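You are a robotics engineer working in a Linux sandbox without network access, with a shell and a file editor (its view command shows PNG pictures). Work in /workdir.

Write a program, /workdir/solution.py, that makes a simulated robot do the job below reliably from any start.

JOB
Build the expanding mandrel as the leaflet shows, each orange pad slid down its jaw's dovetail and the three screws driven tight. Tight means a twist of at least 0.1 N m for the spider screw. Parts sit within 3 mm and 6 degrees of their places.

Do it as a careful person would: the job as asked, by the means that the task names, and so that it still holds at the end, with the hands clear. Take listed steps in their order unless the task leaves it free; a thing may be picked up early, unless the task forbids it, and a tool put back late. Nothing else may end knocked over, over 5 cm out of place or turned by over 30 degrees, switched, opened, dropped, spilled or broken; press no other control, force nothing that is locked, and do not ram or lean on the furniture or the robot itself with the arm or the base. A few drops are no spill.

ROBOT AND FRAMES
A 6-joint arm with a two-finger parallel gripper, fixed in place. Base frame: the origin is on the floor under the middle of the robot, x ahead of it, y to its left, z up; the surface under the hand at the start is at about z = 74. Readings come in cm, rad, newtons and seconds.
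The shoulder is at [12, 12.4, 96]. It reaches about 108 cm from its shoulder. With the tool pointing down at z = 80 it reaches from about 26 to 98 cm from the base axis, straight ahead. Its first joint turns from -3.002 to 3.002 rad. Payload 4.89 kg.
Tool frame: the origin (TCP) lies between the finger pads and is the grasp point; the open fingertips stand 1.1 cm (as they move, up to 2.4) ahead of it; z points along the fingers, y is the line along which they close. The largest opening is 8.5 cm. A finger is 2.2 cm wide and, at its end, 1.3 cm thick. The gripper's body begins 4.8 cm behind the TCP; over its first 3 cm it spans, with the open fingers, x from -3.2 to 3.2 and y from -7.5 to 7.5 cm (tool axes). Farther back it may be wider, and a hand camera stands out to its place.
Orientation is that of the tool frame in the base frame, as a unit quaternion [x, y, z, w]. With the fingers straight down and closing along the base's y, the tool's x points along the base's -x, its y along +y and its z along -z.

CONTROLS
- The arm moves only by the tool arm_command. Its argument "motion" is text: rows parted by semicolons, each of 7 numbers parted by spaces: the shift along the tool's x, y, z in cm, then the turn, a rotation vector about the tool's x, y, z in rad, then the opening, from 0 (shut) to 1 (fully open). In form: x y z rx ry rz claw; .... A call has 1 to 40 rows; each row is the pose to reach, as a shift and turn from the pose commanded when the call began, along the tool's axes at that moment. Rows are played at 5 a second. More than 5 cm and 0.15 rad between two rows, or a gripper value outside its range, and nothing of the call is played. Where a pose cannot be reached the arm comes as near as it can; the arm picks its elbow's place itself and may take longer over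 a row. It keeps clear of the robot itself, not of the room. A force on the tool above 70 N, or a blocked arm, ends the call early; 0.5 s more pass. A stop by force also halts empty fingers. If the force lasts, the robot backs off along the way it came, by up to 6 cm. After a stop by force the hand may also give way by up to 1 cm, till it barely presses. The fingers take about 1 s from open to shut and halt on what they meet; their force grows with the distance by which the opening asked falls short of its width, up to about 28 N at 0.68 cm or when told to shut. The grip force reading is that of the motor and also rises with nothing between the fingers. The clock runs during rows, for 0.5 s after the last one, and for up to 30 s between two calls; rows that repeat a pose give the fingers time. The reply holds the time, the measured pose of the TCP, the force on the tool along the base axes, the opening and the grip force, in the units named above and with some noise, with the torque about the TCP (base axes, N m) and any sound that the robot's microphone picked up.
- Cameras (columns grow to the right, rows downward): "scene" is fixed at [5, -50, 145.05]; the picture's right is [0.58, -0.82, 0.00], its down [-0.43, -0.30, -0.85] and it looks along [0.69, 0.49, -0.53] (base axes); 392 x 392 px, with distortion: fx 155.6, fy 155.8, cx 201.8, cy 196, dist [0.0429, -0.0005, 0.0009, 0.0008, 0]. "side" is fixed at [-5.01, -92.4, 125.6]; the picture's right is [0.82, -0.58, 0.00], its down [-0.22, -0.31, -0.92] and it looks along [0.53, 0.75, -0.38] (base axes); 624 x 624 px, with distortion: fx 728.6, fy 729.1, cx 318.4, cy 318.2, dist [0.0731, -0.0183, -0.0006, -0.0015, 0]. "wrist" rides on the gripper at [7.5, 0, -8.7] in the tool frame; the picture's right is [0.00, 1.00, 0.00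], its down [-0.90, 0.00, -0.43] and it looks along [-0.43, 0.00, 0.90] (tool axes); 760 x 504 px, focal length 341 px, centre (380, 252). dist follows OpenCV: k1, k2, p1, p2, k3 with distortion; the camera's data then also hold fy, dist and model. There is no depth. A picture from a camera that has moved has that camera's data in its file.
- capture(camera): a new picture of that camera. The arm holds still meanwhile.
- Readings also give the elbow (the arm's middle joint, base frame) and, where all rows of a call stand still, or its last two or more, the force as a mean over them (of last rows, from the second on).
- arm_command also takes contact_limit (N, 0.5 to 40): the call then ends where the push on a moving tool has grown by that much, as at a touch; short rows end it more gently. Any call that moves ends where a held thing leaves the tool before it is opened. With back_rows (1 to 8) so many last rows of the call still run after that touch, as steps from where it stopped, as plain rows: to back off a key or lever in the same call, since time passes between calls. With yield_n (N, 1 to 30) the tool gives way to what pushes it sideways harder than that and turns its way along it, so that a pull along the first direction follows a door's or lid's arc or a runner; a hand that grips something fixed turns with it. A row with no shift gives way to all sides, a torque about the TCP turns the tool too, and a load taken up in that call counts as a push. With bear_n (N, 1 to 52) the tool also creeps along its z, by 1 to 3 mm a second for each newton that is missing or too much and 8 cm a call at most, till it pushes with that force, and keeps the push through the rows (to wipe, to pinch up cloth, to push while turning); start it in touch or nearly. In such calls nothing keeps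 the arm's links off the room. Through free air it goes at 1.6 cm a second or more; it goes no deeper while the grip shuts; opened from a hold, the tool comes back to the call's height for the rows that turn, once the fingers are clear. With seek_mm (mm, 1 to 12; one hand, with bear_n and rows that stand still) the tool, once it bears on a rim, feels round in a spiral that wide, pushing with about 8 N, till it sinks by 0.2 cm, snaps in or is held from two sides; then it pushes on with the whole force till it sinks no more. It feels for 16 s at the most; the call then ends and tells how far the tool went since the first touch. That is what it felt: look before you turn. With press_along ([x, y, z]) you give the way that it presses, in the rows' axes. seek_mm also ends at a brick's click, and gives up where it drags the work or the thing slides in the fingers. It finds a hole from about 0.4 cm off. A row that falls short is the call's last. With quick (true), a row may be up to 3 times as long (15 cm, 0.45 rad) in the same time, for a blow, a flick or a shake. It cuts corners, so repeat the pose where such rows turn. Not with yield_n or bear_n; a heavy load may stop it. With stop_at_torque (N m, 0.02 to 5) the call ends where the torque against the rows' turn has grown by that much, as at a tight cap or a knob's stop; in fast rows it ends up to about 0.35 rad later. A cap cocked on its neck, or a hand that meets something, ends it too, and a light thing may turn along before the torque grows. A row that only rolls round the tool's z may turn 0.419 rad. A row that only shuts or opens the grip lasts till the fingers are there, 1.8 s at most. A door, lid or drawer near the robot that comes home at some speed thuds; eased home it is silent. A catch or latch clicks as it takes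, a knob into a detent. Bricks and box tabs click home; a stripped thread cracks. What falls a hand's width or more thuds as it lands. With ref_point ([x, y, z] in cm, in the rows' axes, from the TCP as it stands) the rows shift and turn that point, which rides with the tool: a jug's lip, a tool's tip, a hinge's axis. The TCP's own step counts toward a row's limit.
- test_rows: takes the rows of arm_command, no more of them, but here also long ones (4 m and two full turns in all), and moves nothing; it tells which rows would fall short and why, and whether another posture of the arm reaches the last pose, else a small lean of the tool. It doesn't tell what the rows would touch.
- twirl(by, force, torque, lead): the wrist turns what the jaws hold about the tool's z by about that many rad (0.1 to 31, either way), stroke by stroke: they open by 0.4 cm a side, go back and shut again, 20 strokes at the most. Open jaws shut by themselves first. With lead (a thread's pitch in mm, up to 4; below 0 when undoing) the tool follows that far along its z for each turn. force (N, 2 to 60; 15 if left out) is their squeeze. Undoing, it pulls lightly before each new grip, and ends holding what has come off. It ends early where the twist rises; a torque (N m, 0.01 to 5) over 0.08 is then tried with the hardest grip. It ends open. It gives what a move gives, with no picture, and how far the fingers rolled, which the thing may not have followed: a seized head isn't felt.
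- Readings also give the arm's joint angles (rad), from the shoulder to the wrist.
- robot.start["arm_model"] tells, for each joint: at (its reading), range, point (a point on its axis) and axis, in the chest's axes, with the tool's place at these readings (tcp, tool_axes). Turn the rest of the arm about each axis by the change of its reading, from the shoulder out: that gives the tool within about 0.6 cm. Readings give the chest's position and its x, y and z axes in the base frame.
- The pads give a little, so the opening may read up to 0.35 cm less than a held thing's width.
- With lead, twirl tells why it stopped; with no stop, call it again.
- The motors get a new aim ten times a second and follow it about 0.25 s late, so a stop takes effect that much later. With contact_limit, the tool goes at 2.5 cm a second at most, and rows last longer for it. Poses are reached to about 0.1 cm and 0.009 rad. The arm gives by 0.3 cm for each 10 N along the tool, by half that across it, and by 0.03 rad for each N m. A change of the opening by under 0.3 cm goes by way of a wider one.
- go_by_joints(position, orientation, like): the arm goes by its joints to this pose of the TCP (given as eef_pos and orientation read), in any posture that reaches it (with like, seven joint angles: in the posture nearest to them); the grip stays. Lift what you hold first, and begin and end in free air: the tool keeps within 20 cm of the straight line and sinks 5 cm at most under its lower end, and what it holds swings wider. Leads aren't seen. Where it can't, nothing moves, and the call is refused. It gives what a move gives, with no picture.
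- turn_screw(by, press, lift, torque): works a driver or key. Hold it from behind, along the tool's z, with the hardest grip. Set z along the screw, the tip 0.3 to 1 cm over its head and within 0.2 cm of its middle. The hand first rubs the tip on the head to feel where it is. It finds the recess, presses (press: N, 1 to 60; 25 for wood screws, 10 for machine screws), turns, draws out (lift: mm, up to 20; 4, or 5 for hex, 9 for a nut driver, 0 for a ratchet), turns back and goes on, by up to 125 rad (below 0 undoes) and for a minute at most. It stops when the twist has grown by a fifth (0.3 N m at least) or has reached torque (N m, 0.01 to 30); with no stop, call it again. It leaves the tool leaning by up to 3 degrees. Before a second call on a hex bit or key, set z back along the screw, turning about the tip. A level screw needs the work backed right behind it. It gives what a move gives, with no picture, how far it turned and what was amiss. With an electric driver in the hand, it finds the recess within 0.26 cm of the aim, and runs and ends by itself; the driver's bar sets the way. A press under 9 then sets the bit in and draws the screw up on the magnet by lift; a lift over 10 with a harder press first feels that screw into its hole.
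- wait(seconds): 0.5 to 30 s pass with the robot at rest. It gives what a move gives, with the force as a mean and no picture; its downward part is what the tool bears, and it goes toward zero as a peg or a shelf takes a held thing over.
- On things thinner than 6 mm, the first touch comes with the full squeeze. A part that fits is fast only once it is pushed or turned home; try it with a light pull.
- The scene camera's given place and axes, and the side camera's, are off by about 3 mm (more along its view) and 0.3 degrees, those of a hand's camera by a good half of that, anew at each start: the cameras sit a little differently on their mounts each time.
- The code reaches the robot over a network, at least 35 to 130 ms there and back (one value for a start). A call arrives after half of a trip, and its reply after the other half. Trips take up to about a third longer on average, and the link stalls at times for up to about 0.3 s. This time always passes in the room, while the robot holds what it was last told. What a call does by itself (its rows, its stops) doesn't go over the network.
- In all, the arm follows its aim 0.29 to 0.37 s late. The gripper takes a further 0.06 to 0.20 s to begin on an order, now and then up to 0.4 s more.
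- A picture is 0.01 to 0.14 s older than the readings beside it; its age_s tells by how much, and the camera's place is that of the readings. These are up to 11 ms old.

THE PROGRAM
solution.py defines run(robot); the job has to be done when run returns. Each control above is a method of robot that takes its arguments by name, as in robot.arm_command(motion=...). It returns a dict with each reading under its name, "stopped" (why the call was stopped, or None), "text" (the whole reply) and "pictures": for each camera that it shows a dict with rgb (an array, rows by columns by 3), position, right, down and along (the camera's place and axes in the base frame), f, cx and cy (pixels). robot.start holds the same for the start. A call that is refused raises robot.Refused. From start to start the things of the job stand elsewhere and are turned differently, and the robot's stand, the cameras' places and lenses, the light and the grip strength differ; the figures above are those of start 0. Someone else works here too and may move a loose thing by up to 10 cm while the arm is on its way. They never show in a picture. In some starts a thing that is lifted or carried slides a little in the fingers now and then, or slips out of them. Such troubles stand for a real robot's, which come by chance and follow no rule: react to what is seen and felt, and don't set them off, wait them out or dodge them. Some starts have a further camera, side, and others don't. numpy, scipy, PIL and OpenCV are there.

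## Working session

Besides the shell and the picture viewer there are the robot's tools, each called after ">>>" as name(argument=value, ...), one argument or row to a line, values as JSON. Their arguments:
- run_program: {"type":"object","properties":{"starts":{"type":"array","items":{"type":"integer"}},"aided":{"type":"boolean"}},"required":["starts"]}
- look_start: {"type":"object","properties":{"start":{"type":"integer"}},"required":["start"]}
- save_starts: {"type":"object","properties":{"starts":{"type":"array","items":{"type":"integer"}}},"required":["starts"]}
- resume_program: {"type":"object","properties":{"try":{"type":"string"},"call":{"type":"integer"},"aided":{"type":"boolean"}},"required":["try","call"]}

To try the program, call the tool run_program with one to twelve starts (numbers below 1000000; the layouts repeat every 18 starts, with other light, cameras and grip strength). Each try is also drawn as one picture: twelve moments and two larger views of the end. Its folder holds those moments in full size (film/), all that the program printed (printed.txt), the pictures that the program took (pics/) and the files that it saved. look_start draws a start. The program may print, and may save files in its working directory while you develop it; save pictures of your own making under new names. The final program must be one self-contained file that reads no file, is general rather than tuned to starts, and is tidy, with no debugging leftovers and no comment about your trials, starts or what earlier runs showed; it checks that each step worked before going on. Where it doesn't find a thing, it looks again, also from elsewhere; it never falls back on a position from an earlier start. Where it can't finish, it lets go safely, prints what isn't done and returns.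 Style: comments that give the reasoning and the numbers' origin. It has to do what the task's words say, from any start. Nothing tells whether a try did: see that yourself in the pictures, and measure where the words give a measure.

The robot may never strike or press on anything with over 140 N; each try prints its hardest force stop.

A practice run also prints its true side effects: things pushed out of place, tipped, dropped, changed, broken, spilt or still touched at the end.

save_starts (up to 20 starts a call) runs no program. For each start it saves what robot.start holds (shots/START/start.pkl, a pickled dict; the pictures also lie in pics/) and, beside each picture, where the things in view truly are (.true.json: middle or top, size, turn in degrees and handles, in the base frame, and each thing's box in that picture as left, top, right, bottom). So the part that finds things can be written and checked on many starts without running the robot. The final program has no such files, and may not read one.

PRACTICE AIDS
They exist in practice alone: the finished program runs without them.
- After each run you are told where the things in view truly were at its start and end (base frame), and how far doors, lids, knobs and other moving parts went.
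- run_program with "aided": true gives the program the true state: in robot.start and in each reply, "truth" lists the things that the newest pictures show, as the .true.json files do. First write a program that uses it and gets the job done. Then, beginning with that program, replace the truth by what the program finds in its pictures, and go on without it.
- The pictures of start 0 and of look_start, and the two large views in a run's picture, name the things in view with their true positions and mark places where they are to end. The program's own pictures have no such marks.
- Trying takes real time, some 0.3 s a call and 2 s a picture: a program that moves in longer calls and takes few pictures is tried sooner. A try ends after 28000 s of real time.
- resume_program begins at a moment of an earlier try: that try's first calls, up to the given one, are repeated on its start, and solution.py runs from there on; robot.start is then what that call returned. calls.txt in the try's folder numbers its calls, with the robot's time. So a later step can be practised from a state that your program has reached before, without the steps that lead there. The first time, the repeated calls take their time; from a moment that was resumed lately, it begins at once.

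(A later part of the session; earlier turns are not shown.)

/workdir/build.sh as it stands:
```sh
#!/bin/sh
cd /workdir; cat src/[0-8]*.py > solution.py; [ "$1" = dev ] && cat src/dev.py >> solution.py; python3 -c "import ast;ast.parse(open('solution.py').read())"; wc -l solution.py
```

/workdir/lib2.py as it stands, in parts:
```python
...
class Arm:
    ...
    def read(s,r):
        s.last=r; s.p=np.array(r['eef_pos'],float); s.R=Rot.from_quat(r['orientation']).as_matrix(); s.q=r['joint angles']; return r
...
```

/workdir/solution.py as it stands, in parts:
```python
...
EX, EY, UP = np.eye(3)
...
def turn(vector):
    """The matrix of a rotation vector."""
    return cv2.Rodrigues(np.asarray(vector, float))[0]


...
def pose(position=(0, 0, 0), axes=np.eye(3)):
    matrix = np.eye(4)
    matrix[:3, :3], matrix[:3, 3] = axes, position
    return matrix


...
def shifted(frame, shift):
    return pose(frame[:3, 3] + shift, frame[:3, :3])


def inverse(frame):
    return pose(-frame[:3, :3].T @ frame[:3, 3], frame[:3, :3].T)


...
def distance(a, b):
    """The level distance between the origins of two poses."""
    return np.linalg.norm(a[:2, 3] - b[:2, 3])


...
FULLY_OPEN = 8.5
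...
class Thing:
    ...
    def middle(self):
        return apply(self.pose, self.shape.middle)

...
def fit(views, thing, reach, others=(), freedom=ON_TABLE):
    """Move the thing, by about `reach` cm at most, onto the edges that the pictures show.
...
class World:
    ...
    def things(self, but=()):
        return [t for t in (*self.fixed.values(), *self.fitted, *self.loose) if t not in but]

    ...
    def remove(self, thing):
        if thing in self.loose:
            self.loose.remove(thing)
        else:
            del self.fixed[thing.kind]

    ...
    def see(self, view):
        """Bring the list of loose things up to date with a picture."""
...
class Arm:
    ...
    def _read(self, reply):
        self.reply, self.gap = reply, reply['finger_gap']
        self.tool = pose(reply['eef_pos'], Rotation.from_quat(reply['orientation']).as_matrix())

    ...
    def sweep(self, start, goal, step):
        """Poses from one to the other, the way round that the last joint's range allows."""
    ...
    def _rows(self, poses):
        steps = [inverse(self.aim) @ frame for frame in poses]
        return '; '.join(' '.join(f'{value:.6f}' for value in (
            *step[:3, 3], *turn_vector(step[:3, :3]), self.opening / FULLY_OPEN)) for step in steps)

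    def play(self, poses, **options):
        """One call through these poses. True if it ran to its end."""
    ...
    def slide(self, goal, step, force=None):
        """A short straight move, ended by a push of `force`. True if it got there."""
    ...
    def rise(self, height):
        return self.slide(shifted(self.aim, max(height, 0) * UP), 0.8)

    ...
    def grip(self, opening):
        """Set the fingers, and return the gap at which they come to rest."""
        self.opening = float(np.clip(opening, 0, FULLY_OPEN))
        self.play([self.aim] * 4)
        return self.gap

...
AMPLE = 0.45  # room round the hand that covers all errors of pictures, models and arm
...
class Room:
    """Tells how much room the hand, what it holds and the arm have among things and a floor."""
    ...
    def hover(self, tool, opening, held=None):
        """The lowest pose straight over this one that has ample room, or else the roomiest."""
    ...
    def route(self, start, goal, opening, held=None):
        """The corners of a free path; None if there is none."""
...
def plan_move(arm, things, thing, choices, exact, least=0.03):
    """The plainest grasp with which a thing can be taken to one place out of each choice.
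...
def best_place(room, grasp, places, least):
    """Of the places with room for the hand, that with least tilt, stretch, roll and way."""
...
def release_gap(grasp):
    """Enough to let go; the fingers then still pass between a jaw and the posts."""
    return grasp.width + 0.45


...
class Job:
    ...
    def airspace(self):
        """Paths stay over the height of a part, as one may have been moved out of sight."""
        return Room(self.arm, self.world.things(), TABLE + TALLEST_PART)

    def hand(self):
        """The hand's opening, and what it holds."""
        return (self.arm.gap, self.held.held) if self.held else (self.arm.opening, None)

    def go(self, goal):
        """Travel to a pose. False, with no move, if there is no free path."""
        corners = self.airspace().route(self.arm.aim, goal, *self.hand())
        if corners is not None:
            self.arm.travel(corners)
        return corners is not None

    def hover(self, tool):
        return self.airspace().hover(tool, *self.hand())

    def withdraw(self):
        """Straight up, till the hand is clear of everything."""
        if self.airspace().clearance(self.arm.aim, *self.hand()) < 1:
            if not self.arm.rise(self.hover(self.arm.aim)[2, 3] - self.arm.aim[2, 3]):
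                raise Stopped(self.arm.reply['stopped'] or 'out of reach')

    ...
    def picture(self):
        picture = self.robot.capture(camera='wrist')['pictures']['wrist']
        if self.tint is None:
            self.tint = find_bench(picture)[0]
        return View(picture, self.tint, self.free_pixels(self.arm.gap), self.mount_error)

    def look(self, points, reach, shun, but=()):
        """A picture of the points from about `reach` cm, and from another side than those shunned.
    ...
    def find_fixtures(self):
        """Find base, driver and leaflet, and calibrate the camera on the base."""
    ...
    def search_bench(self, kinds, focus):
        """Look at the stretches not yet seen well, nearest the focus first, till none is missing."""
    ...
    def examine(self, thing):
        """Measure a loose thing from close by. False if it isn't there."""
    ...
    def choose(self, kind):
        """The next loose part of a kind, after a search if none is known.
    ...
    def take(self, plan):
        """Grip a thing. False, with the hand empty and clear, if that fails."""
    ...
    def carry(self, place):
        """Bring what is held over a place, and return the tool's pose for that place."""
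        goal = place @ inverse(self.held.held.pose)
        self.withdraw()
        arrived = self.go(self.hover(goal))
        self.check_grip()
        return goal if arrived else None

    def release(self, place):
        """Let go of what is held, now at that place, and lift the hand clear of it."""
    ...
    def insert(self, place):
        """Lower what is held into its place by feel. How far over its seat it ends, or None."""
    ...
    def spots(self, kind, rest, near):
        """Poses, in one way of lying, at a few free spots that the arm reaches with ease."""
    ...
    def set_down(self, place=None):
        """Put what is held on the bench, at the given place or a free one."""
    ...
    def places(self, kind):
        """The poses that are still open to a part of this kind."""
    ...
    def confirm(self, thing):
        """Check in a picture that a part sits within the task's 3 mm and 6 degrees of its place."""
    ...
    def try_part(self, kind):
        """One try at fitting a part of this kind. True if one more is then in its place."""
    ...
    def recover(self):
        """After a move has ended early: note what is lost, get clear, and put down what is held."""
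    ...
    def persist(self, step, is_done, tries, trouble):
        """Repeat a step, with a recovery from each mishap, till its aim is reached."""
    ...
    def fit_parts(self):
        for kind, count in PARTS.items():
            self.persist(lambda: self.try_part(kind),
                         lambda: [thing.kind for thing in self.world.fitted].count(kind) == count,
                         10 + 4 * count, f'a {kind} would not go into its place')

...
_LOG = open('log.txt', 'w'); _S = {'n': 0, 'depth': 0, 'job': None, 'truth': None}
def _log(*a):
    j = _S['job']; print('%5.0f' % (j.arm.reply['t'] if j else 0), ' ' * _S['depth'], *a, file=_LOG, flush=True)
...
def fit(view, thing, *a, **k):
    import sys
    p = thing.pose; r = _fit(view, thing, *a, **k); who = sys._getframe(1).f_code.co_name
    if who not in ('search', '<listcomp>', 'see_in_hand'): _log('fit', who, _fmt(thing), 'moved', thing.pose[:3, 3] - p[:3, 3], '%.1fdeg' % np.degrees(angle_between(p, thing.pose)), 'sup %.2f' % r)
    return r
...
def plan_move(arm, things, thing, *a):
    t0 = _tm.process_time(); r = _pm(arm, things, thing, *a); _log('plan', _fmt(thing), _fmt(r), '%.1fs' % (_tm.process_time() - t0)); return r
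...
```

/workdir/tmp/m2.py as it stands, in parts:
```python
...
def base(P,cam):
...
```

View /workdir/tmp/a.png

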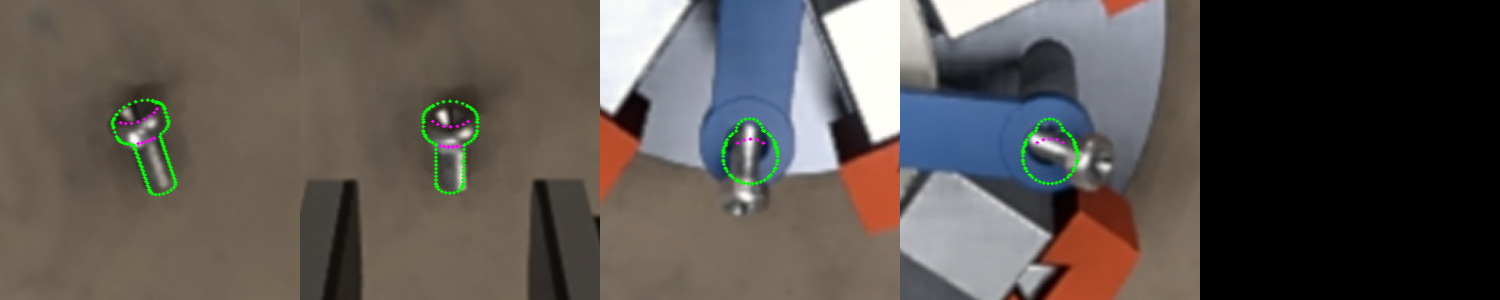

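```bash
cd /workdir
cat > tmp/x31.py <<'EOF'

_REC = []
_pic0 = Job.picture
def _pic(self):
    v = _pic0(self); v.aim = self.arm.aim; v.opening = self.arm.opening
    import sys
    f = sys._getframe(1); names = []
    while f: names.append(f.f_code.co_name); f = f.f_back
    if 'confirm' in names or ('look_at' in names and 'find_fixtures' in names and 'measure_holder' not in names): _REC.append(v)
    return v
Job.picture = _pic
def _truth(kind): return [(t['name'][-12:], np.round(t['centre'], 1).tolist(), t.get('tilt')) for t in _S['truth'] or [] if kind in t['name']]
def _grab(j, kind, thing=None):
    for _ in range(3):
        t = thing or j.choose(kind); t.tries += 1
        if thing or j.examine(t):
            p = plan_move(j.arm, j.world.things(), t, [j.places(kind)], True)
            if p and j.take(p): return p
def test_a(j):
    rng = np.random.default_rng(1)
    for n in range(9):
        try:
            lying = [t for t in j.world.loose if t.kind == 'screw' and t.rest]
            if not lying:
                fitted = [t for t in j.world.fitted if t.kind == 'screw']
                if fitted: t = fitted[0]; j.world.fitted.remove(t); j.world.loose.append(t); j.is_in_place = lambda t: True; p = _grab(j, 'screw', t); del j.is_in_place
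                else: p = _grab(j, 'screw')
                if not p: _log('NOGRAB'); j.world.loose = [x for x in j.world.loose if x.middle[2] < 80]; continue
                place = best_place(Room(j.arm, j.world.things()), j.held, j.spots('screw', 0, j.arm.aim[:3, 3]), AMPLE)
                g = j.carry(place); j.arm.slide(shifted(g, 1.0 * UP) @ pose(axes=turn(0.12 * EY)), 0.8); j.arm.slide(shifted(g, 1.0 * UP) @ pose(axes=turn(0.24 * EY)), 0.8); j.arm.slide(shifted(g, 1.0 * UP) @ pose(axes=turn(0.36 * EY)), 0.8)
                j.arm.grip(4); j.held = None; j.withdraw(); j.arm.opening = 8.5
                j.world.see(j.look(place[None, :3, 3], 24, []))
                lying = [t for t in j.world.loose if t.kind == 'screw' and t.rest]
                if not lying: _log('NOT LYING'); continue
            t = lying[0]
            if not j.examine(t): continue
            p = plan_move(j.arm, j.world.things(), t, [j.places('screw')], True)
            if not p: _log('NOPLAN'); j.world.loose.remove(t); continue
            if not j.take(p): continue
            j.carry(p.places[0]); a = j.picture().n
            h = j.insert(p.places[0])
            if h is None: j.set_down(); continue
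            b = j.picture().n; j.arm.rise(0.05); j.arm.grip(release_gap(j.held)); c = j.picture().n
            th = j.release(p.places[0]); j.world.loose.remove(th); j.world.fitted.append(th); ok = j.confirm(th)
            _log('SCREW', a, b, c, _S['n'], 'h %.2f' % h, ok, p.places[0][:3, 3], _truth('screw'))
        except Stopped: j.recover()
def test_b(j, stage):
    rng = np.random.default_rng(stage); order = [k for k, n in PARTS.items() for _ in range(n)]; base = j.world.fixed['base']
    for k, kind in enumerate(order):
        if k < stage:
            j.persist(lambda: j.try_part(kind), lambda: len(j.world.fitted) > k, 8, 'x'); continue
        if k > stage + 4: break
        if not j.places(kind): break
        try:
            p = _grab(j, kind)
            if not p: continue
            j.withdraw(); a = j.arm; goal = j.hover(p.places[0] @ inverse(j.held.held.pose)); cs = j.airspace().route(a.aim, goal, *j.hand())
            poses = [f for s, c in zip([a.aim] + cs, cs) for f in a.sweep(s, c, 4.3) + [c] * 2]
            near = [i for i, f in enumerate(poses) if distance(f, base.pose) < 11]; i = max(0, rng.choice(near[:-2] or near) - 2)
            while i > 30: a.play(poses[:20]); poses = poses[20:]; i -= 20
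            poses = (poses + poses[-1:] * 6)[:i + 6]; rows = a._rows(poses).split('; '); w = min(1, (j.held.width + 1.2) / FULLY_OPEN)
            a._read(j.robot.arm_command(motion='; '.join(r if m < i else r.rsplit(' ', 1)[0] + ' %.3f' % w for m, r in enumerate(rows)))); a.aim = a.tool; a.opening = w * 8.5
        except Stopped: pass
        j.held = None; j.arm.rise(3); pairs = []
        for old in _REC[-6:]:
            j.arm.opening = old.opening
            if j.go(old.aim): v = j.picture(); pairs.append((old.n, v.n)); _REC[_REC.index(old)] = v
        _log('PAIRS', kind, pairs, _truth(kind))
def run(robot):
    global PARTS
    j = Job(robot); full = dict(PARTS); key = tuple(np.round(robot.start['eef_pos'][:2]).astype(int))
    mode = {(49, -24): 'a', (34, 31): 'a', (37, 40): 'a', (52, 27): 'a', (61, 10): 0, (63, 11): 2, (48, -9): 4, (64, 6): 7, (55, 31): 9, (55, -1): 12, (49, -13): 15}.get(key, 1)
    try:
        j.find_fixtures(); j.search_bench(PARTS, j.world.fixed['base'].middle); _log('MODE', mode)
        if mode == 'a':
            PARTS = {'spider': 1}; j.fit_parts(); PARTS = full; test_a(j)
        else: test_b(j, mode)
    except Exception: _log(_tb.format_exc()); print(_tb.format_exc()[-300:])
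    _log('end'); _LOG.close()
EOF
./build.sh dev; cat tmp/x31.py >> solution.py; python3 -c "import ast;ast.parse(open('solution.py').read())"
```

```text
1976 solution.py
```

>>> run_program(
  starts=[37,38,39,51,55,56,57,60,67,73,74],
  aided=true,
)

```text
start 37: the program ran to its end; ended at 196 s after 88 calls; force stops 0; side effects: none; picture: runs/031_start37/film.png
truly, at the start (base frame, cm): mandrel jaw middle [73.1, 17.1, 76.1], turned -112.0 degrees; orange rubber pad middle [47.5, 17.9, 75.7], turned -44.0 degrees; mandrel jaw middle [81.4, 22.7, 76.1], turned -134.0 degrees; orange rubber pad middle [38.0, 29.5, 75.7], turned 158.0 degrees; mandrel jaw middle [92.3, -9.0, 76.1], turned 126.0 degrees; orange rubber pad middle [40.0, 41.6, 75.7], turned -107.0 degrees; mandrel jaw middle [70.7, 4.0, 76.1], turned -53.0 degrees; orange rubber pad middle [41.4, 52.7, 75.7], turned -149.0 degrees; mandrel jaw middle [80.5, -0.1, 76.1], turned -158.0 degrees; orange rubber pad middle [64.4, 39.9, 75.7], turned -5.0 degrees; mandrel jaw middle [56.6, 5.3, 76.1], turned -23.0 degrees; orange rubber pad middle [27.0, 45.0, 75.7], turned 49.0 degrees; green return spring middle [47.5, 29.5, 74.9], turned -77.0 degrees; white spreader cone middle [51.4, 41.7, 76.0], turned -55.0 degrees; blue retaining spider middle [57.5, 60.7, 74.9], turned 89.0 degrees; spider screw middle [75.8, -4.3, 74.9], turned 88.0 degrees
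truly, at the end (base frame, cm): mandrel jaw middle [73.1, 17.1, 76.1], turned -112.0 degrees; orange rubber pad middle [47.5, 17.9, 75.7], turned -44.0 degrees; mandrel jaw middle [81.4, 22.7, 76.1], turned -134.0 degrees; orange rubber pad middle [38.0, 29.5, 75.7], turned 158.0 degrees; mandrel jaw middle [92.3, -9.0, 76.1], turned 126.0 degrees; orange rubber pad middle [40.0, 41.6, 75.7], turned -107.0 degrees; mandrel jaw middle [70.7, 4.0, 76.1], turned -53.0 degrees; orange rubber pad middle [41.4, 52.7, 75.7], turned -149.0 degrees; mandrel jaw middle [80.5, -0.1, 76.1], turned -158.0 degrees; orange rubber pad middle [64.4, 39.9, 75.7], turned -5.0 degrees; mandrel jaw middle [56.6, 5.3, 76.1], turned -23.0 degrees; orange rubber pad middle [27.0, 45.0, 75.7], turned 49.0 degrees; green return spring middle [47.5, 29.5, 74.9], turned -77.0 degrees; white spreader cone middle [51.4, 41.7, 76.0], turned -55.0 degrees; blue retaining spider middle [62.2, 18.2, 83.4], turned 75.0 degrees; spider screw middle [76.1, 38.2, 74.4], turned -34.0 degrees
                       ~~~~^^^^^^^^^^^^
  File "solution.py", line 859, in see
    self._review(view, thing)
    ~~~~~~~~~~~~^^^^^^^^^^^^^
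  File "solution.py", line 870, in _review
    if not view.shows(thing.middle):
           ^^^^^^^^^^
AttributeError: 'NoneType' object has no attribute 'shows'

start 38: the program ran to its end; ended at 829 s after 374 calls; force stops 0; side effects: none; picture: runs/031_start38/film.png
truly, at the start (base frame, cm): mandrel jaw middle [62.5, 21.8, 76.1], turned 105.0 degrees; orange rubber pad middle [33.5, 54.4, 75.7], turned -152.0 degrees; mandrel jaw middle [89.1, 20.4, 76.1], turned 167.0 degrees; orange rubber pad middle [40.3, 45.1, 75.7], turned -142.0 degrees; mandrel jaw middle [80.1, 21.2, 76.1], turned 153.0 degrees; orange rubber pad middle [51.6, 51.0, 75.7], turned -18.0 degrees; mandrel jaw middle [80.7, 27.9, 76.1], turned 37.0 degrees; orange rubber pad middle [56.4, 62.7, 75.7], turned -98.0 degrees; mandrel jaw middle [82.3, 14.1, 76.1], turned -75.0 degrees; orange rubber pad middle [53.7, 28.8, 75.7], turned -88.0 degrees; mandrel jaw middle [103.2, 14.9, 76.1], turned -144.0 degrees; orange rubber pad middle [46.6, 55.4, 75.7], turned 170.0 degrees; green return spring middle [69.2, 49.9, 74.9], turned -40.0 degrees; white spreader cone middle [60.9, 47.4, 76.0], turned -179.0 degrees; blue retaining spider middle [56.5, 79.1, 74.9], turned -164.0 degrees; spider screw middle [70.2, 67.3, 74.9], turned -165.0 degrees
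truly, at the end (base frame, cm): mandrel jaw middle [62.5, 21.8, 76.1], turned 105.0 degrees; orange rubber pad middle [33.5, 54.4, 75.7], turned -152.0 degrees; mandrel jaw middle [89.1, 20.4, 76.1], turned 167.0 degrees; orange rubber pad middle [40.3, 45.1, 75.7], turned -142.0 degrees; mandrel jaw middle [80.1, 21.2, 76.1], turned 153.0 degrees; orange rubber pad middle [51.6, 51.0, 75.7], turned -18.0 degrees; mandrel jaw middle [80.7, 27.9, 76.1], turned 37.0 degrees; orange rubber pad middle [56.4, 62.7, 75.7], turned -98.0 degrees; mandrel jaw middle [82.3, 14.1, 76.1], turned -75.0 degrees; orange rubber pad middle [53.7, 28.8, 75.7], turned -88.0 degrees; mandrel jaw middle [103.2, 14.9, 76.1], turned -144.0 degrees; orange rubber pad middle [46.6, 55.4, 75.7], turned 170.0 degrees; green return spring middle [69.2, 49.9, 74.9], turned -40.0 degrees; white spreader cone middle [60.9, 47.4, 76.0], turned -179.0 degrees; blue retaining spider middle [64.9, 35.4, 83.4], turned -165.0 degrees; spider screw middle [45.1, 69.8, 74.9], turned -68.0 degrees

start 39: the program ran to its end; ended at 698 s after 272 calls; force stops 0; side effects: mandrel screw1 is still touched; picture: runs/031_start39/film.png
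truly, at the start (base frame, cm): mandrel jaw middle [87.4, 2.2, 76.1], turned 161.0 degrees; orange rubber pad middle [60.8, 41.0, 75.7], turned -12.0 degrees; mandrel jaw middle [70.8, 12.2, 76.1], turned -171.0 degrees; orange rubber pad middle [40.8, 38.5, 75.7], turned 172.0 degrees; mandrel jaw middle [72.5, 27.2, 76.1], turned -176.0 degrees; orange rubber pad middle [47.2, 31.3, 75.7], turned -156.0 degrees; mandrel jaw middle [62.9, 11.7, 76.1], turned 123.0 degrees; orange rubber pad middle [49.6, 38.9, 75.7], turned -42.0 degrees; mandrel jaw middle [56.9, 14.9, 76.1], turned 109.0 degrees; orange rubber pad middle [45.4, 52.6, 75.7], turned 14.0 degrees; mandrel jaw middle [83.3, 12.1, 76.1], turned -40.0 degrees; orange rubber pad middle [55.3, 41.4, 75.7], turned -169.0 degrees; green return spring middle [56.5, 66.0, 74.9], turned 146.0 degrees; white spreader cone middle [59.4, 52.8, 76.0], turned -44.0 degrees; blue retaining spider middle [33.5, 58.3, 74.9], turned 172.0 degrees; spider screw middle [49.9, 26.0, 74.9], turned 52.0 degrees
truly, at the end (base frame, cm): mandrel jaw middle [87.4, 2.2, 76.1], turned 161.0 degrees; orange rubber pad middle [60.8, 41.0, 75.7], turned -12.0 degrees; mandrel jaw middle [70.8, 12.2, 76.1], turned -171.0 degrees; orange rubber pad middle [40.8, 38.5, 75.7], turned 172.0 degrees; mandrel jaw middle [72.5, 27.2, 76.1], turned -176.0 degrees; orange rubber pad middle [47.2, 31.3, 75.7], turned -156.0 degrees; mandrel jaw middle [62.9, 11.7, 76.1], turned 123.0 degrees; orange rubber pad middle [49.6, 38.9, 75.7], turned -42.0 degrees; mandrel jaw middle [56.9, 14.9, 76.1], turned 109.0 degrees; orange rubber pad middle [45.4, 52.6, 75.7], turned 14.0 degrees; mandrel jaw middle [83.3, 12.1, 76.1], turned -40.0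 degrees; orange rubber pad middle [55.3, 41.4, 75.7], turned -169.0 degrees; green return spring middle [56.5, 66.0, 74.9], turned 146.0 degrees; white spreader cone middle [59.4, 52.8, 76.0], turned -44.0 degrees; blue retaining spider middle [60.0, 30.4, 83.4], turned -165.0 degrees; spider screw middle [38.3, 47.4, 74.4], turned 73.0 degrees
=turn(0.36 * EY)), 0.8)
  File "solution.py", line 1571, in carry
    goal = place @ inverse(self.held.held.pose)
           ~~~~~~^~~~~~~~~~~~~~~~~~~~~~~~~~~~~~
ValueError: matmul: Input operand 0 does not have enough dimensions (has 0, gufunc core with signature (n?,k),(k,m?)->(n?,m?) requires 1)

start 51: the program ran to its end; ended at 497 s after 219 calls; force stops 0; side effects: mandrel screw2 is still touched; picture: runs/031_start51/film.png
truly, at the start (base frame, cm): mandrel jaw middle [82.1, 14.7, 76.1], turned -175.0 degrees; orange rubber pad middle [56.2, 31.6, 75.7], turned -135.0 degrees; mandrel jaw middle [89.4, 11.1, 76.1], turned -101.0 degrees; orange rubber pad middle [46.6, 53.8, 75.7], turned -29.0 degrees; mandrel jaw middle [82.4, 9.0, 76.1], turned -36.0 degrees; orange rubber pad middle [35.9, 53.4, 75.7], turned -6.0 degrees; mandrel jaw middle [68.4, 15.7, 76.1], turned 136.0 degrees; orange rubber pad middle [75.1, 14.2, 75.7], turned 156.0 degrees; mandrel jaw middle [108.6, 12.0, 76.1], turned -126.0 degrees; orange rubber pad middle [48.5, 38.2, 75.7], turned -108.0 degrees; mandrel jaw middle [95.2, 7.5, 76.1], turned -86.0 degrees; orange rubber pad middle [49.6, 61.5, 75.7], turned -39.0 degrees; green return spring middle [84.2, 22.4, 74.9], turned -178.0 degrees; white spreader cone middle [64.5, 50.6, 76.0], turned -28.0 degrees; blue retaining spider middle [64.6, 70.2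, 74.9], turned -158.0 degrees; spider screw middle [61.3, 23.0, 74.9], turned 155.0 degrees
truly, at the end (base frame, cm): mandrel jaw middle [82.1, 14.7, 76.1], turned -175.0 degrees; orange rubber pad middle [56.2, 31.6, 75.7], turned -135.0 degrees; mandrel jaw middle [89.4, 11.1, 76.1], turned -101.0 degrees; orange rubber pad middle [46.6, 53.8, 75.7], turned -29.0 degrees; mandrel jaw middle [82.4, 9.0, 76.1], turned -36.0 degrees; orange rubber pad middle [35.9, 53.4, 75.7], turned -6.0 degrees; mandrel jaw middle [68.4, 15.7, 76.1], turned 136.0 degrees; orange rubber pad middle [75.1, 14.2, 75.7], turned 156.0 degrees; mandrel jaw middle [108.6, 12.0, 76.1], turned -126.0 degrees; orange rubber pad middle [48.5, 38.2, 75.7], turned -108.0 degrees; mandrel jaw middle [95.2, 7.5, 76.1], turned -86.0 degrees; orange rubber pad middle [49.6, 61.5, 75.7], turned -39.0 degrees; green return spring middle [84.2, 22.4, 74.9], turned -178.0 degrees; white spreader cone middle [64.5, 50.6, 76.0], turned -28.0 degrees; blue retaining spider middle [70.0, 30.4, 83.4], turned -166.0 degrees; spider screw middle [57.8, 28.3, 74.4], turned 98.0 degrees
=turn(0.36 * EY)), 0.8)
  File "solution.py", line 1571, in carry
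    goal = place @ inverse(self.held.held.pose)
           ~~~~~~^~~~~~~~~~~~~~~~~~~~~~~~~~~~~~
ValueError: matmul: Input operand 0 does not have enough dimensions (has 0, gufunc core with signature (n?,k),(k,m?)->(n?,m?) requires 1)

start 55: the program ran to its end; ended at 309 s after 128 calls; force stops 0; side effects: none; picture: runs/031_start55/film.png
truly, at the start (base frame, cm): mandrel jaw middle [73.1, 17.1, 76.1], turned -112.0 degrees; orange rubber pad middle [47.5, 18.0, 75.7], turned -43.0 degrees; mandrel jaw middle [81.4, 22.7, 76.1], turned -133.0 degrees; orange rubber pad middle [38.0, 29.5, 75.7], turned 158.0 degrees; mandrel jaw middle [92.3, -9.0, 76.1], turned 126.0 degrees; orange rubber pad middle [40.0, 41.6, 75.7], turned -107.0 degrees; mandrel jaw middle [70.7, 4.0, 76.1], turned -53.0 degrees; orange rubber pad middle [41.4, 52.7, 75.7], turned -149.0 degrees; mandrel jaw middle [80.5, -0.1, 76.1], turned -158.0 degrees; orange rubber pad middle [64.4, 39.9, 75.7], turned -5.0 degrees; mandrel jaw middle [56.6, 5.3, 76.1], turned -23.0 degrees; orange rubber pad middle [27.0, 45.0, 75.7], turned 49.0 degrees; green return spring middle [47.5, 29.5, 74.9], turned -77.0 degrees; white spreader cone middle [51.3, 41.7, 76.0], turned -55.0 degrees; blue retaining spider middle [57.5, 60.7, 74.9], turned 89.0 degrees; spider screw middle [87.0, 22.9, 74.9], turned -64.0 degrees
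truly, at the end (base frame, cm): mandrel jaw middle [63.8, 15.7, 78.5], turned 30.0 degrees; orange rubber pad middle [47.5, 18.0, 75.7], turned -43.0 degrees; mandrel jaw middle [81.4, 22.7, 76.1], turned -133.0 degrees; orange rubber pad middle [38.0, 29.5, 75.7], turned 158.0 degrees; mandrel jaw middle [92.3, -9.0, 76.1], turned 126.0 degrees; orange rubber pad middle [40.0, 41.6, 75.7], turned -107.0 degrees; mandrel jaw middle [70.4, 4.1, 76.1], turned -55.0 degrees; orange rubber pad middle [41.4, 52.7, 75.7], turned -149.0 degrees; mandrel jaw middle [85.0, -8.3, 76.1], turned 176.0 degrees; orange rubber pad middle [64.4, 39.9, 75.7], turned -5.0 degrees; mandrel jaw middle [56.9, 6.4, 76.1], turned -9.0 degrees; orange rubber pad middle [27.0, 45.0, 75.7], turned 49.0 degrees; green return spring middle [58.4, 19.0, 77.8], turned 157.0 degrees; white spreader cone middle [51.3, 41.7, 76.0], turned -55.0 degrees; blue retaining spider middle [57.5, 60.7, 74.9], turned 89.0 degrees; spider screw middle [87.0, 22.9, 74.9], turned -64.0 degrees

start 56: the program ran to its end; ended at 663 s after 278 calls; force stops 0; side effects: mandrel jaw1 on the floor; picture: runs/031_start56/film.png
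truly, at the start (base frame, cm): mandrel jaw middle [62.5, 21.8, 76.1], turned 105.0 degrees; orange rubber pad middle [33.5, 54.4, 75.7], turned -152.0 degrees; mandrel jaw middle [89.1, 20.4, 76.1], turned 167.0 degrees; orange rubber pad middle [40.3, 45.1, 75.7], turned -142.0 degrees; mandrel jaw middle [80.1, 21.2, 76.1], turned 153.0 degrees; orange rubber pad middle [51.6, 51.0, 75.7], turned -18.0 degrees; mandrel jaw middle [80.7, 27.9, 76.1], turned 37.0 degrees; orange rubber pad middle [56.4, 62.7, 75.7], turned -98.0 degrees; mandrel jaw middle [82.3, 14.1, 76.1], turned -75.0 degrees; orange rubber pad middle [53.7, 28.8, 75.7], turned -88.0 degrees; mandrel jaw middle [103.2, 14.9, 76.1], turned -144.0 degrees; orange rubber pad middle [46.6, 55.4, 75.7], turned 170.0 degrees; green return spring middle [69.2, 49.9, 74.9], turned -40.0 degrees; white spreader cone middle [60.9, 47.4, 76.0], turned -179.0 degrees; blue retaining spider middle [56.5, 79.1, 74.9], turned -164.0 degrees; spider screw middle [70.2, 67.3, 74.9], turned -165.0 degrees
truly, at the end (base frame, cm): mandrel jaw middle [66.3, 27.0, 78.3], turned -167.0 degrees; orange rubber pad middle [33.5, 54.4, 75.7], turned -152.0 degrees; mandrel jaw middle [76.1, -163.5, 1.2], turned 88.0 degrees; orange rubber pad middle [40.3, 45.1, 75.7], turned -142.0 degrees; mandrel jaw middle [75.2, 15.5, 75.2], turned 109.0 degrees; orange rubber pad middle [51.6, 51.0, 75.7], turned -18.0 degrees; mandrel jaw middle [71.6, 35.4, 78.7], turned 15.0 degrees; orange rubber pad middle [56.4, 62.7, 75.7], turned -98.0 degrees; mandrel jaw middle [78.9, 20.7, 75.2], turned 164.0 degrees; orange rubber pad middle [53.7, 28.8, 75.7], turned -88.0 degrees; mandrel jaw middle [80.4, 26.4, 76.1], turned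 -81.0 degrees; orange rubber pad middle [46.6, 55.4, 75.7], turned 170.0 degrees; green return spring middle [65.3, 33.6, 77.5], turned -58.0 degrees; white spreader cone middle [60.9, 47.4, 76.0], turned -179.0 degrees; blue retaining spider middle [56.5, 79.1, 74.9], turned -164.0 degrees; spider screw middle [70.2, 67.3, 74.9], turned -165.0 degrees

start 57: the program ran to its end; ended at 496 s after 246 calls; force stops 0; side effects: none; picture: runs/031_start57/film.png
truly, at the start (base frame, cm): mandrel jaw middle [87.4, 2.3, 76.1], turned 161.0 degrees; orange rubber pad middle [60.8, 41.0, 75.7], turned -12.0 degrees; mandrel jaw middle [70.8, 12.3, 76.1], turned -171.0 degrees; orange rubber pad middle [40.8, 38.5, 75.7], turned 172.0 degrees; mandrel jaw middle [72.5, 27.2, 76.1], turned -176.0 degrees; orange rubber pad middle [47.2, 31.3, 75.7], turned -156.0 degrees; mandrel jaw middle [62.9, 11.7, 76.1], turned 123.0 degrees; orange rubber pad middle [49.5, 38.9, 75.7], turned -42.0 degrees; mandrel jaw middle [56.9, 14.9, 76.1], turned 109.0 degrees; orange rubber pad middle [45.4, 52.6, 75.7], turned 14.0 degrees; mandrel jaw middle [83.3, 12.1, 76.1], turned -40.0 degrees; orange rubber pad middle [55.3, 41.4, 75.7], turned -169.0 degrees; green return spring middle [56.5, 66.0, 74.9], turned 146.0 degrees; white spreader cone middle [59.4, 52.8, 76.0], turned -44.0 degrees; blue retaining spider middle [33.4, 58.3, 74.9], turned 172.0 degrees; spider screw middle [49.9, 26.0, 74.9], turned 52.0 degrees
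truly, at the end (base frame, cm): mandrel jaw middle [65.8, 32.6, 78.3], turned 17.0 degrees; orange rubber pad middle [60.8, 41.0, 75.7], turned -12.0 degrees; mandrel jaw middle [66.2, 22.2, 79.4], turned -37.0 degrees; orange rubber pad middle [40.8, 38.5, 75.7], turned 172.0 degrees; mandrel jaw middle [54.3, 27.1, 79.0], turned -165.0 degrees; orange rubber pad middle [47.1, 31.4, 75.7], turned -155.0 degrees; mandrel jaw middle [58.8, 22.6, 78.7], turned -105.0 degrees; orange rubber pad middle [43.9, 43.5, 76.1], turned -113.0 degrees; mandrel jaw middle [55.9, 33.2, 78.7], turned 135.0 degrees; orange rubber pad middle [45.4, 52.6, 75.7], turned 14.0 degrees; mandrel jaw middle [63.7, 27.3, 79.4], turned 136.0 degrees; orange rubber pad middle [55.3, 41.4, 75.7], turned -169.0 degrees; green return spring middle [60.4, 28.8, 77.5], turned 135.0 degrees; white spreader cone middle [59.4, 52.8, 76.0], turned -44.0 degrees; blue retaining spider middle [33.4, 58.3, 74.9], turned 172.0 degrees; spider screw middle [49.9, 26.0, 74.9], turned 52.0 degrees

start 60: the program ran to its end; ended at 888 s after 400 calls; force stops 0; side effects: none; picture: runs/031_start60/film.png
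truly, at the start (base frame, cm): mandrel jaw middle [85.9, 10.7, 76.1], turned -129.0 degrees; orange rubber pad middle [54.4, 32.3, 75.7], turned 17.0 degrees; mandrel jaw middle [77.3, 8.7, 76.1], turned 161.0 degrees; orange rubber pad middle [65.1, 56.6, 75.7], turned -175.0 degrees; mandrel jaw middle [85.2, 26.2, 76.1], turned 124.0 degrees; orange rubber pad middle [52.8, 41.6, 75.7], turned -13.0 degrees; mandrel jaw middle [95.8, -8.5, 76.1], turned -72.0 degrees; orange rubber pad middle [81.2, 18.6, 75.7], turned -5.0 degrees; mandrel jaw middle [85.7, -1.8, 76.1], turned 42.0 degrees; orange rubber pad middle [45.5, 38.7, 75.7], turned -68.0 degrees; mandrel jaw middle [93.2, 0.7, 76.1], turned -101.0 degrees; orange rubber pad middle [58.6, 20.3, 75.7], turned 133.0 degrees; green return spring middle [85.8, 17.5, 74.9], turned 127.0 degrees; white spreader cone middle [67.4, 41.7, 76.0], turned -56.0 degrees; blue retaining spider middle [51.2, 52.7, 74.9], turned -180.0 degrees; spider screw middle [61.4, 51.5, 74.9], turned 123.0 degrees
truly, at the end (base frame, cm): mandrel jaw middle [68.8, 17.4, 78.7], turned -105.0 degrees; orange rubber pad middle [51.2, 29.5, 75.0], turned 75.0 degrees; mandrel jaw middle [65.9, 28.3, 78.7], turned 135.0 degrees; orange rubber pad middle [65.1, 56.6, 75.7], turned -175.0 degrees; mandrel jaw middle [72.1, 30.0, 78.7], turned 75.0 degrees; orange rubber pad middle [68.4, 36.2, 75.7], turned 97.0 degrees; mandrel jaw middle [64.2, 22.1, 78.7], turned -165.0 degrees; orange rubber pad middle [82.0, 14.1, 75.0], turned 124.0 degrees; mandrel jaw middle [74.9, 19.1, 78.7], turned -45.0 degrees; orange rubber pad middle [40.2, -78.7, 8.1], turned 168.0 degrees; mandrel jaw middle [76.6, 25.4, 78.7], turned 15.0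 degrees; orange rubber pad middle [58.6, 20.3, 75.7], turned 133.0 degrees; green return spring middle [70.4, 23.8, 77.5], turned 145.0 degrees; white spreader cone middle [67.4, 41.8, 76.0], turned -56.0 degrees; blue retaining spider middle [51.2, 52.7, 74.9], turned -180.0 degrees; spider screw middle [61.4, 51.5, 74.9], turned 123.0 degrees

start 67: the program ran to its end; ended at 833 s after 418 calls; force stops 0; side effects: mandrel pad4 on the floor; picture: runs/031_start67/film.png
truly, at the start (base frame, cm): mandrel jaw middle [13.6, 54.4, 76.1], turned 12.0 degrees; orange rubber pad middle [2.1, 59.6, 75.7], turned -136.0 degrees; mandrel jaw middle [59.1, 68.3, 76.1], turned 42.0 degrees; orange rubber pad middle [-3.1, 63.4, 75.7], turned 142.0 degrees; mandrel jaw middle [50.4, 88.3, 76.1], turned 171.0 degrees; orange rubber pad middle [-13.8, 70.7, 75.7], turned -63.0 degrees; mandrel jaw middle [52.9, 70.7, 76.1], turned 93.0 degrees; orange rubber pad middle [-18.5, 64.7, 75.7], turned -42.0 degrees; mandrel jaw middle [35.6, 56.6, 76.1], turned -48.0 degrees; orange rubber pad middle [-11.0, 58.4, 75.7], turned 31.0 degrees; mandrel jaw middle [43.4, 67.3, 76.1], turned -16.0 degrees; orange rubber pad middle [7.0, 60.9, 75.7], turned -125.0 degrees; green return spring middle [31.6, 77.8, 74.9], turned 153.0 degrees; white spreader cone middle [-1.7, 78.6, 76.0], turned -97.0 degrees; blue retaining spider middle [-23.5, 83.2, 74.9], turned 1.0 degrees; spider screw middle [29.8, 71.1, 74.9], turned -120.0 degrees
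truly, at the end (base frame, cm): mandrel jaw middle [22.1, 61.0, 78.7], turned -60.0 degrees; orange rubber pad middle [14.5, 74.3, 79.1], turned 120.0 degrees; mandrel jaw middle [22.1, 72.0, 78.7], turned 60.0 degrees; orange rubber pad middle [9.2, 84.8, 75.0], turned -42.0 degrees; mandrel jaw middle [12.5, 66.6, 78.7], turned 180.0 degrees; orange rubber pad middle [3.2, 67.3, 75.0], turned 88.0 degrees; mandrel jaw middle [15.8, 72.1, 78.7], turned 120.0 degrees; orange rubber pad middle [-18.5, 64.7, 75.7], turned -42.0 degrees; mandrel jaw middle [25.3, 66.6, 78.7], turned 0.0 degrees; orange rubber pad middle [49.3, -24.4, 1.0], turned -151.0 degrees; mandrel jaw middle [15.8, 61.0, 78.7], turned -120.0 degrees; orange rubber pad middle [10.0, 66.6, 79.1], turned 179.0 degrees; green return spring middle [18.8, 66.5, 77.5], turned 150.0 degrees; white spreader cone middle [5.1, 75.9, 76.0], turned -108.0 degrees; blue retaining spider middle [-23.5, 83.2, 74.9], turned 1.0 degrees; spider screw middle [29.8, 71.1, 74.9], turned -120.0 degrees

start 73: the program ran to its end; ended at 1003 s after 476 calls; force stops 0; side effects: none; picture: runs/031_start73/film.png
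truly, at the start (base frame, cm): mandrel jaw middle [73.1, 17.1, 76.1], turned -112.0 degrees; orange rubber pad middle [47.5, 17.9, 75.7], turned -44.0 degrees; mandrel jaw middle [81.4, 22.7, 76.1], turned -134.0 degrees; orange rubber pad middle [38.0, 29.5, 75.7], turned 158.0 degrees; mandrel jaw middle [92.3, -9.0, 76.1], turned 126.0 degrees; orange rubber pad middle [40.0, 41.6, 75.7], turned -107.0 degrees; mandrel jaw middle [70.7, 4.0, 76.1], turned -53.0 degrees; orange rubber pad middle [41.4, 52.7, 75.7], turned -149.0 degrees; mandrel jaw middle [80.5, -0.1, 76.1], turned -158.0 degrees; orange rubber pad middle [64.4, 39.9, 75.7], turned -5.0 degrees; mandrel jaw middle [56.6, 5.3, 76.1], turned -23.0 degrees; orange rubber pad middle [27.0, 45.0, 75.7], turned 49.0 degrees; green return spring middle [47.5, 29.5, 74.9], turned -77.0 degrees; white spreader cone middle [51.4, 41.7, 76.0], turned -55.0 degrees; blue retaining spider middle [57.5, 60.7, 74.9], turned 89.0 degrees; spider screw middle [75.8, -4.3, 74.9], turned 88.0 degrees
truly, at the end (base frame, cm): mandrel jaw middle [65.0, 14.2, 78.7], turned -45.0 degrees; orange rubber pad middle [58.2, 10.1, 79.1], turned -105.0 degrees; mandrel jaw middle [66.7, 20.4, 78.7], turned 15.0 degrees; orange rubber pad middle [54.0, 25.1, 79.1], turned 135.0 degrees; mandrel jaw middle [62.1, 25.0, 78.7], turned 75.0 degrees; orange rubber pad middle [51.8, 16.5, 79.1], turned -165.0 degrees; mandrel jaw middle [54.2, 17.1, 78.7], turned -165.0 degrees; orange rubber pad middle [62.7, 27.4, 79.1], turned 75.0 degrees; mandrel jaw middle [55.8, 23.3, 78.7], turned 135.0 degrees; orange rubber pad middle [66.8, 12.6, 79.1], turned -45.0 degrees; mandrel jaw middle [58.8, 12.4, 78.7], turned -105.0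 degrees; orange rubber pad middle [60.5, 32.8, 75.7], turned 10.0 degrees; green return spring middle [60.4, 18.7, 77.5], turned -90.0 degrees; white spreader cone middle [54.2, 37.5, 76.0], turned -63.0 degrees; blue retaining spider middle [63.6, 25.8, 81.7], turned 82.0 degrees; spider screw middle [71.6, 7.1, 74.4], turned 150.0 degrees

start 74: the program ran to its end; ended at 1032 s after 397 calls; force stops 0; side effects: none; picture: runs/031_start74/film.png
truly, at the start (base frame, cm): mandrel jaw middle [62.5, 21.8, 76.1], turned 105.0 degrees; orange rubber pad middle [33.4, 54.4, 75.7], turned -152.0 degrees; mandrel jaw middle [89.0, 20.4, 76.1], turned 167.0 degrees; orange rubber pad middle [40.3, 45.1, 75.7], turned -142.0 degrees; mandrel jaw middle [80.1, 21.3, 76.1], turned 153.0 degrees; orange rubber pad middle [51.5, 51.0, 75.7], turned -18.0 degrees; mandrel jaw middle [80.7, 28.0, 76.1], turned 37.0 degrees; orange rubber pad middle [56.4, 62.7, 75.7], turned -98.0 degrees; mandrel jaw middle [82.3, 14.1, 76.1], turned -75.0 degrees; orange rubber pad middle [53.7, 28.8, 75.7], turned -88.0 degrees; mandrel jaw middle [103.2, 14.9, 76.1], turned -144.0 degrees; orange rubber pad middle [46.6, 55.4, 75.7], turned 170.0 degrees; green return spring middle [69.2, 50.0, 74.9], turned -40.0 degrees; white spreader cone middle [60.9, 47.4, 76.0], turned -179.0 degrees; blue retaining spider middle [56.4, 79.1, 74.9], turned -164.0 degrees; spider screw middle [51.4, 46.4, 74.9], turned 156.0 degrees
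truly, at the end (base frame, cm): mandrel jaw middle [62.5, 21.8, 76.1], turned 105.0 degrees; orange rubber pad middle [33.4, 54.4, 75.7], turned -152.0 degrees; mandrel jaw middle [63.7, 27.5, 78.7], turned -105.0 degrees; orange rubber pad middle [40.3, 45.1, 75.7], turned -142.0 degrees; mandrel jaw middle [60.9, 38.3, 78.7], turned 135.0 degrees; orange rubber pad middle [51.5, 51.0, 75.7], turned -18.0 degrees; mandrel jaw middle [67.0, 39.9, 78.7], turned 75.0 degrees; orange rubber pad middle [56.4, 62.7, 75.7], turned -98.0 degrees; mandrel jaw middle [70.0, 29.1, 78.7], turned -45.0 degrees; orange rubber pad middle [53.7, 28.8, 75.7], turned -88.0 degrees; mandrel jaw middle [59.2, 32.0, 78.7], turned -165.0 degrees; orange rubber pad middle [46.6, 55.4, 75.7], turned 170.0 degrees; green return spring middle [65.4, 33.8, 77.5], turned -51.0 degrees; white spreader cone middle [60.9, 47.4, 76.0], turned -179.0 degrees; blue retaining spider middle [56.4, 79.1, 74.9], turned -164.0 degrees; spider screw middle [51.4, 46.4, 74.9], turned 156.0 degrees
  ~^^^^^^^^^^^^^^^
  File "solution.py", line 1720, in try_part
    world, thing = self.world, self.choose(kind)
                               ~~~~~~~~~~~^^^^^^
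  File "solution.py", line 1534, in choose
    raise Failure(f'a {kind} is not to be found')
<run_path>.Failure: a jaw is not to be found
```

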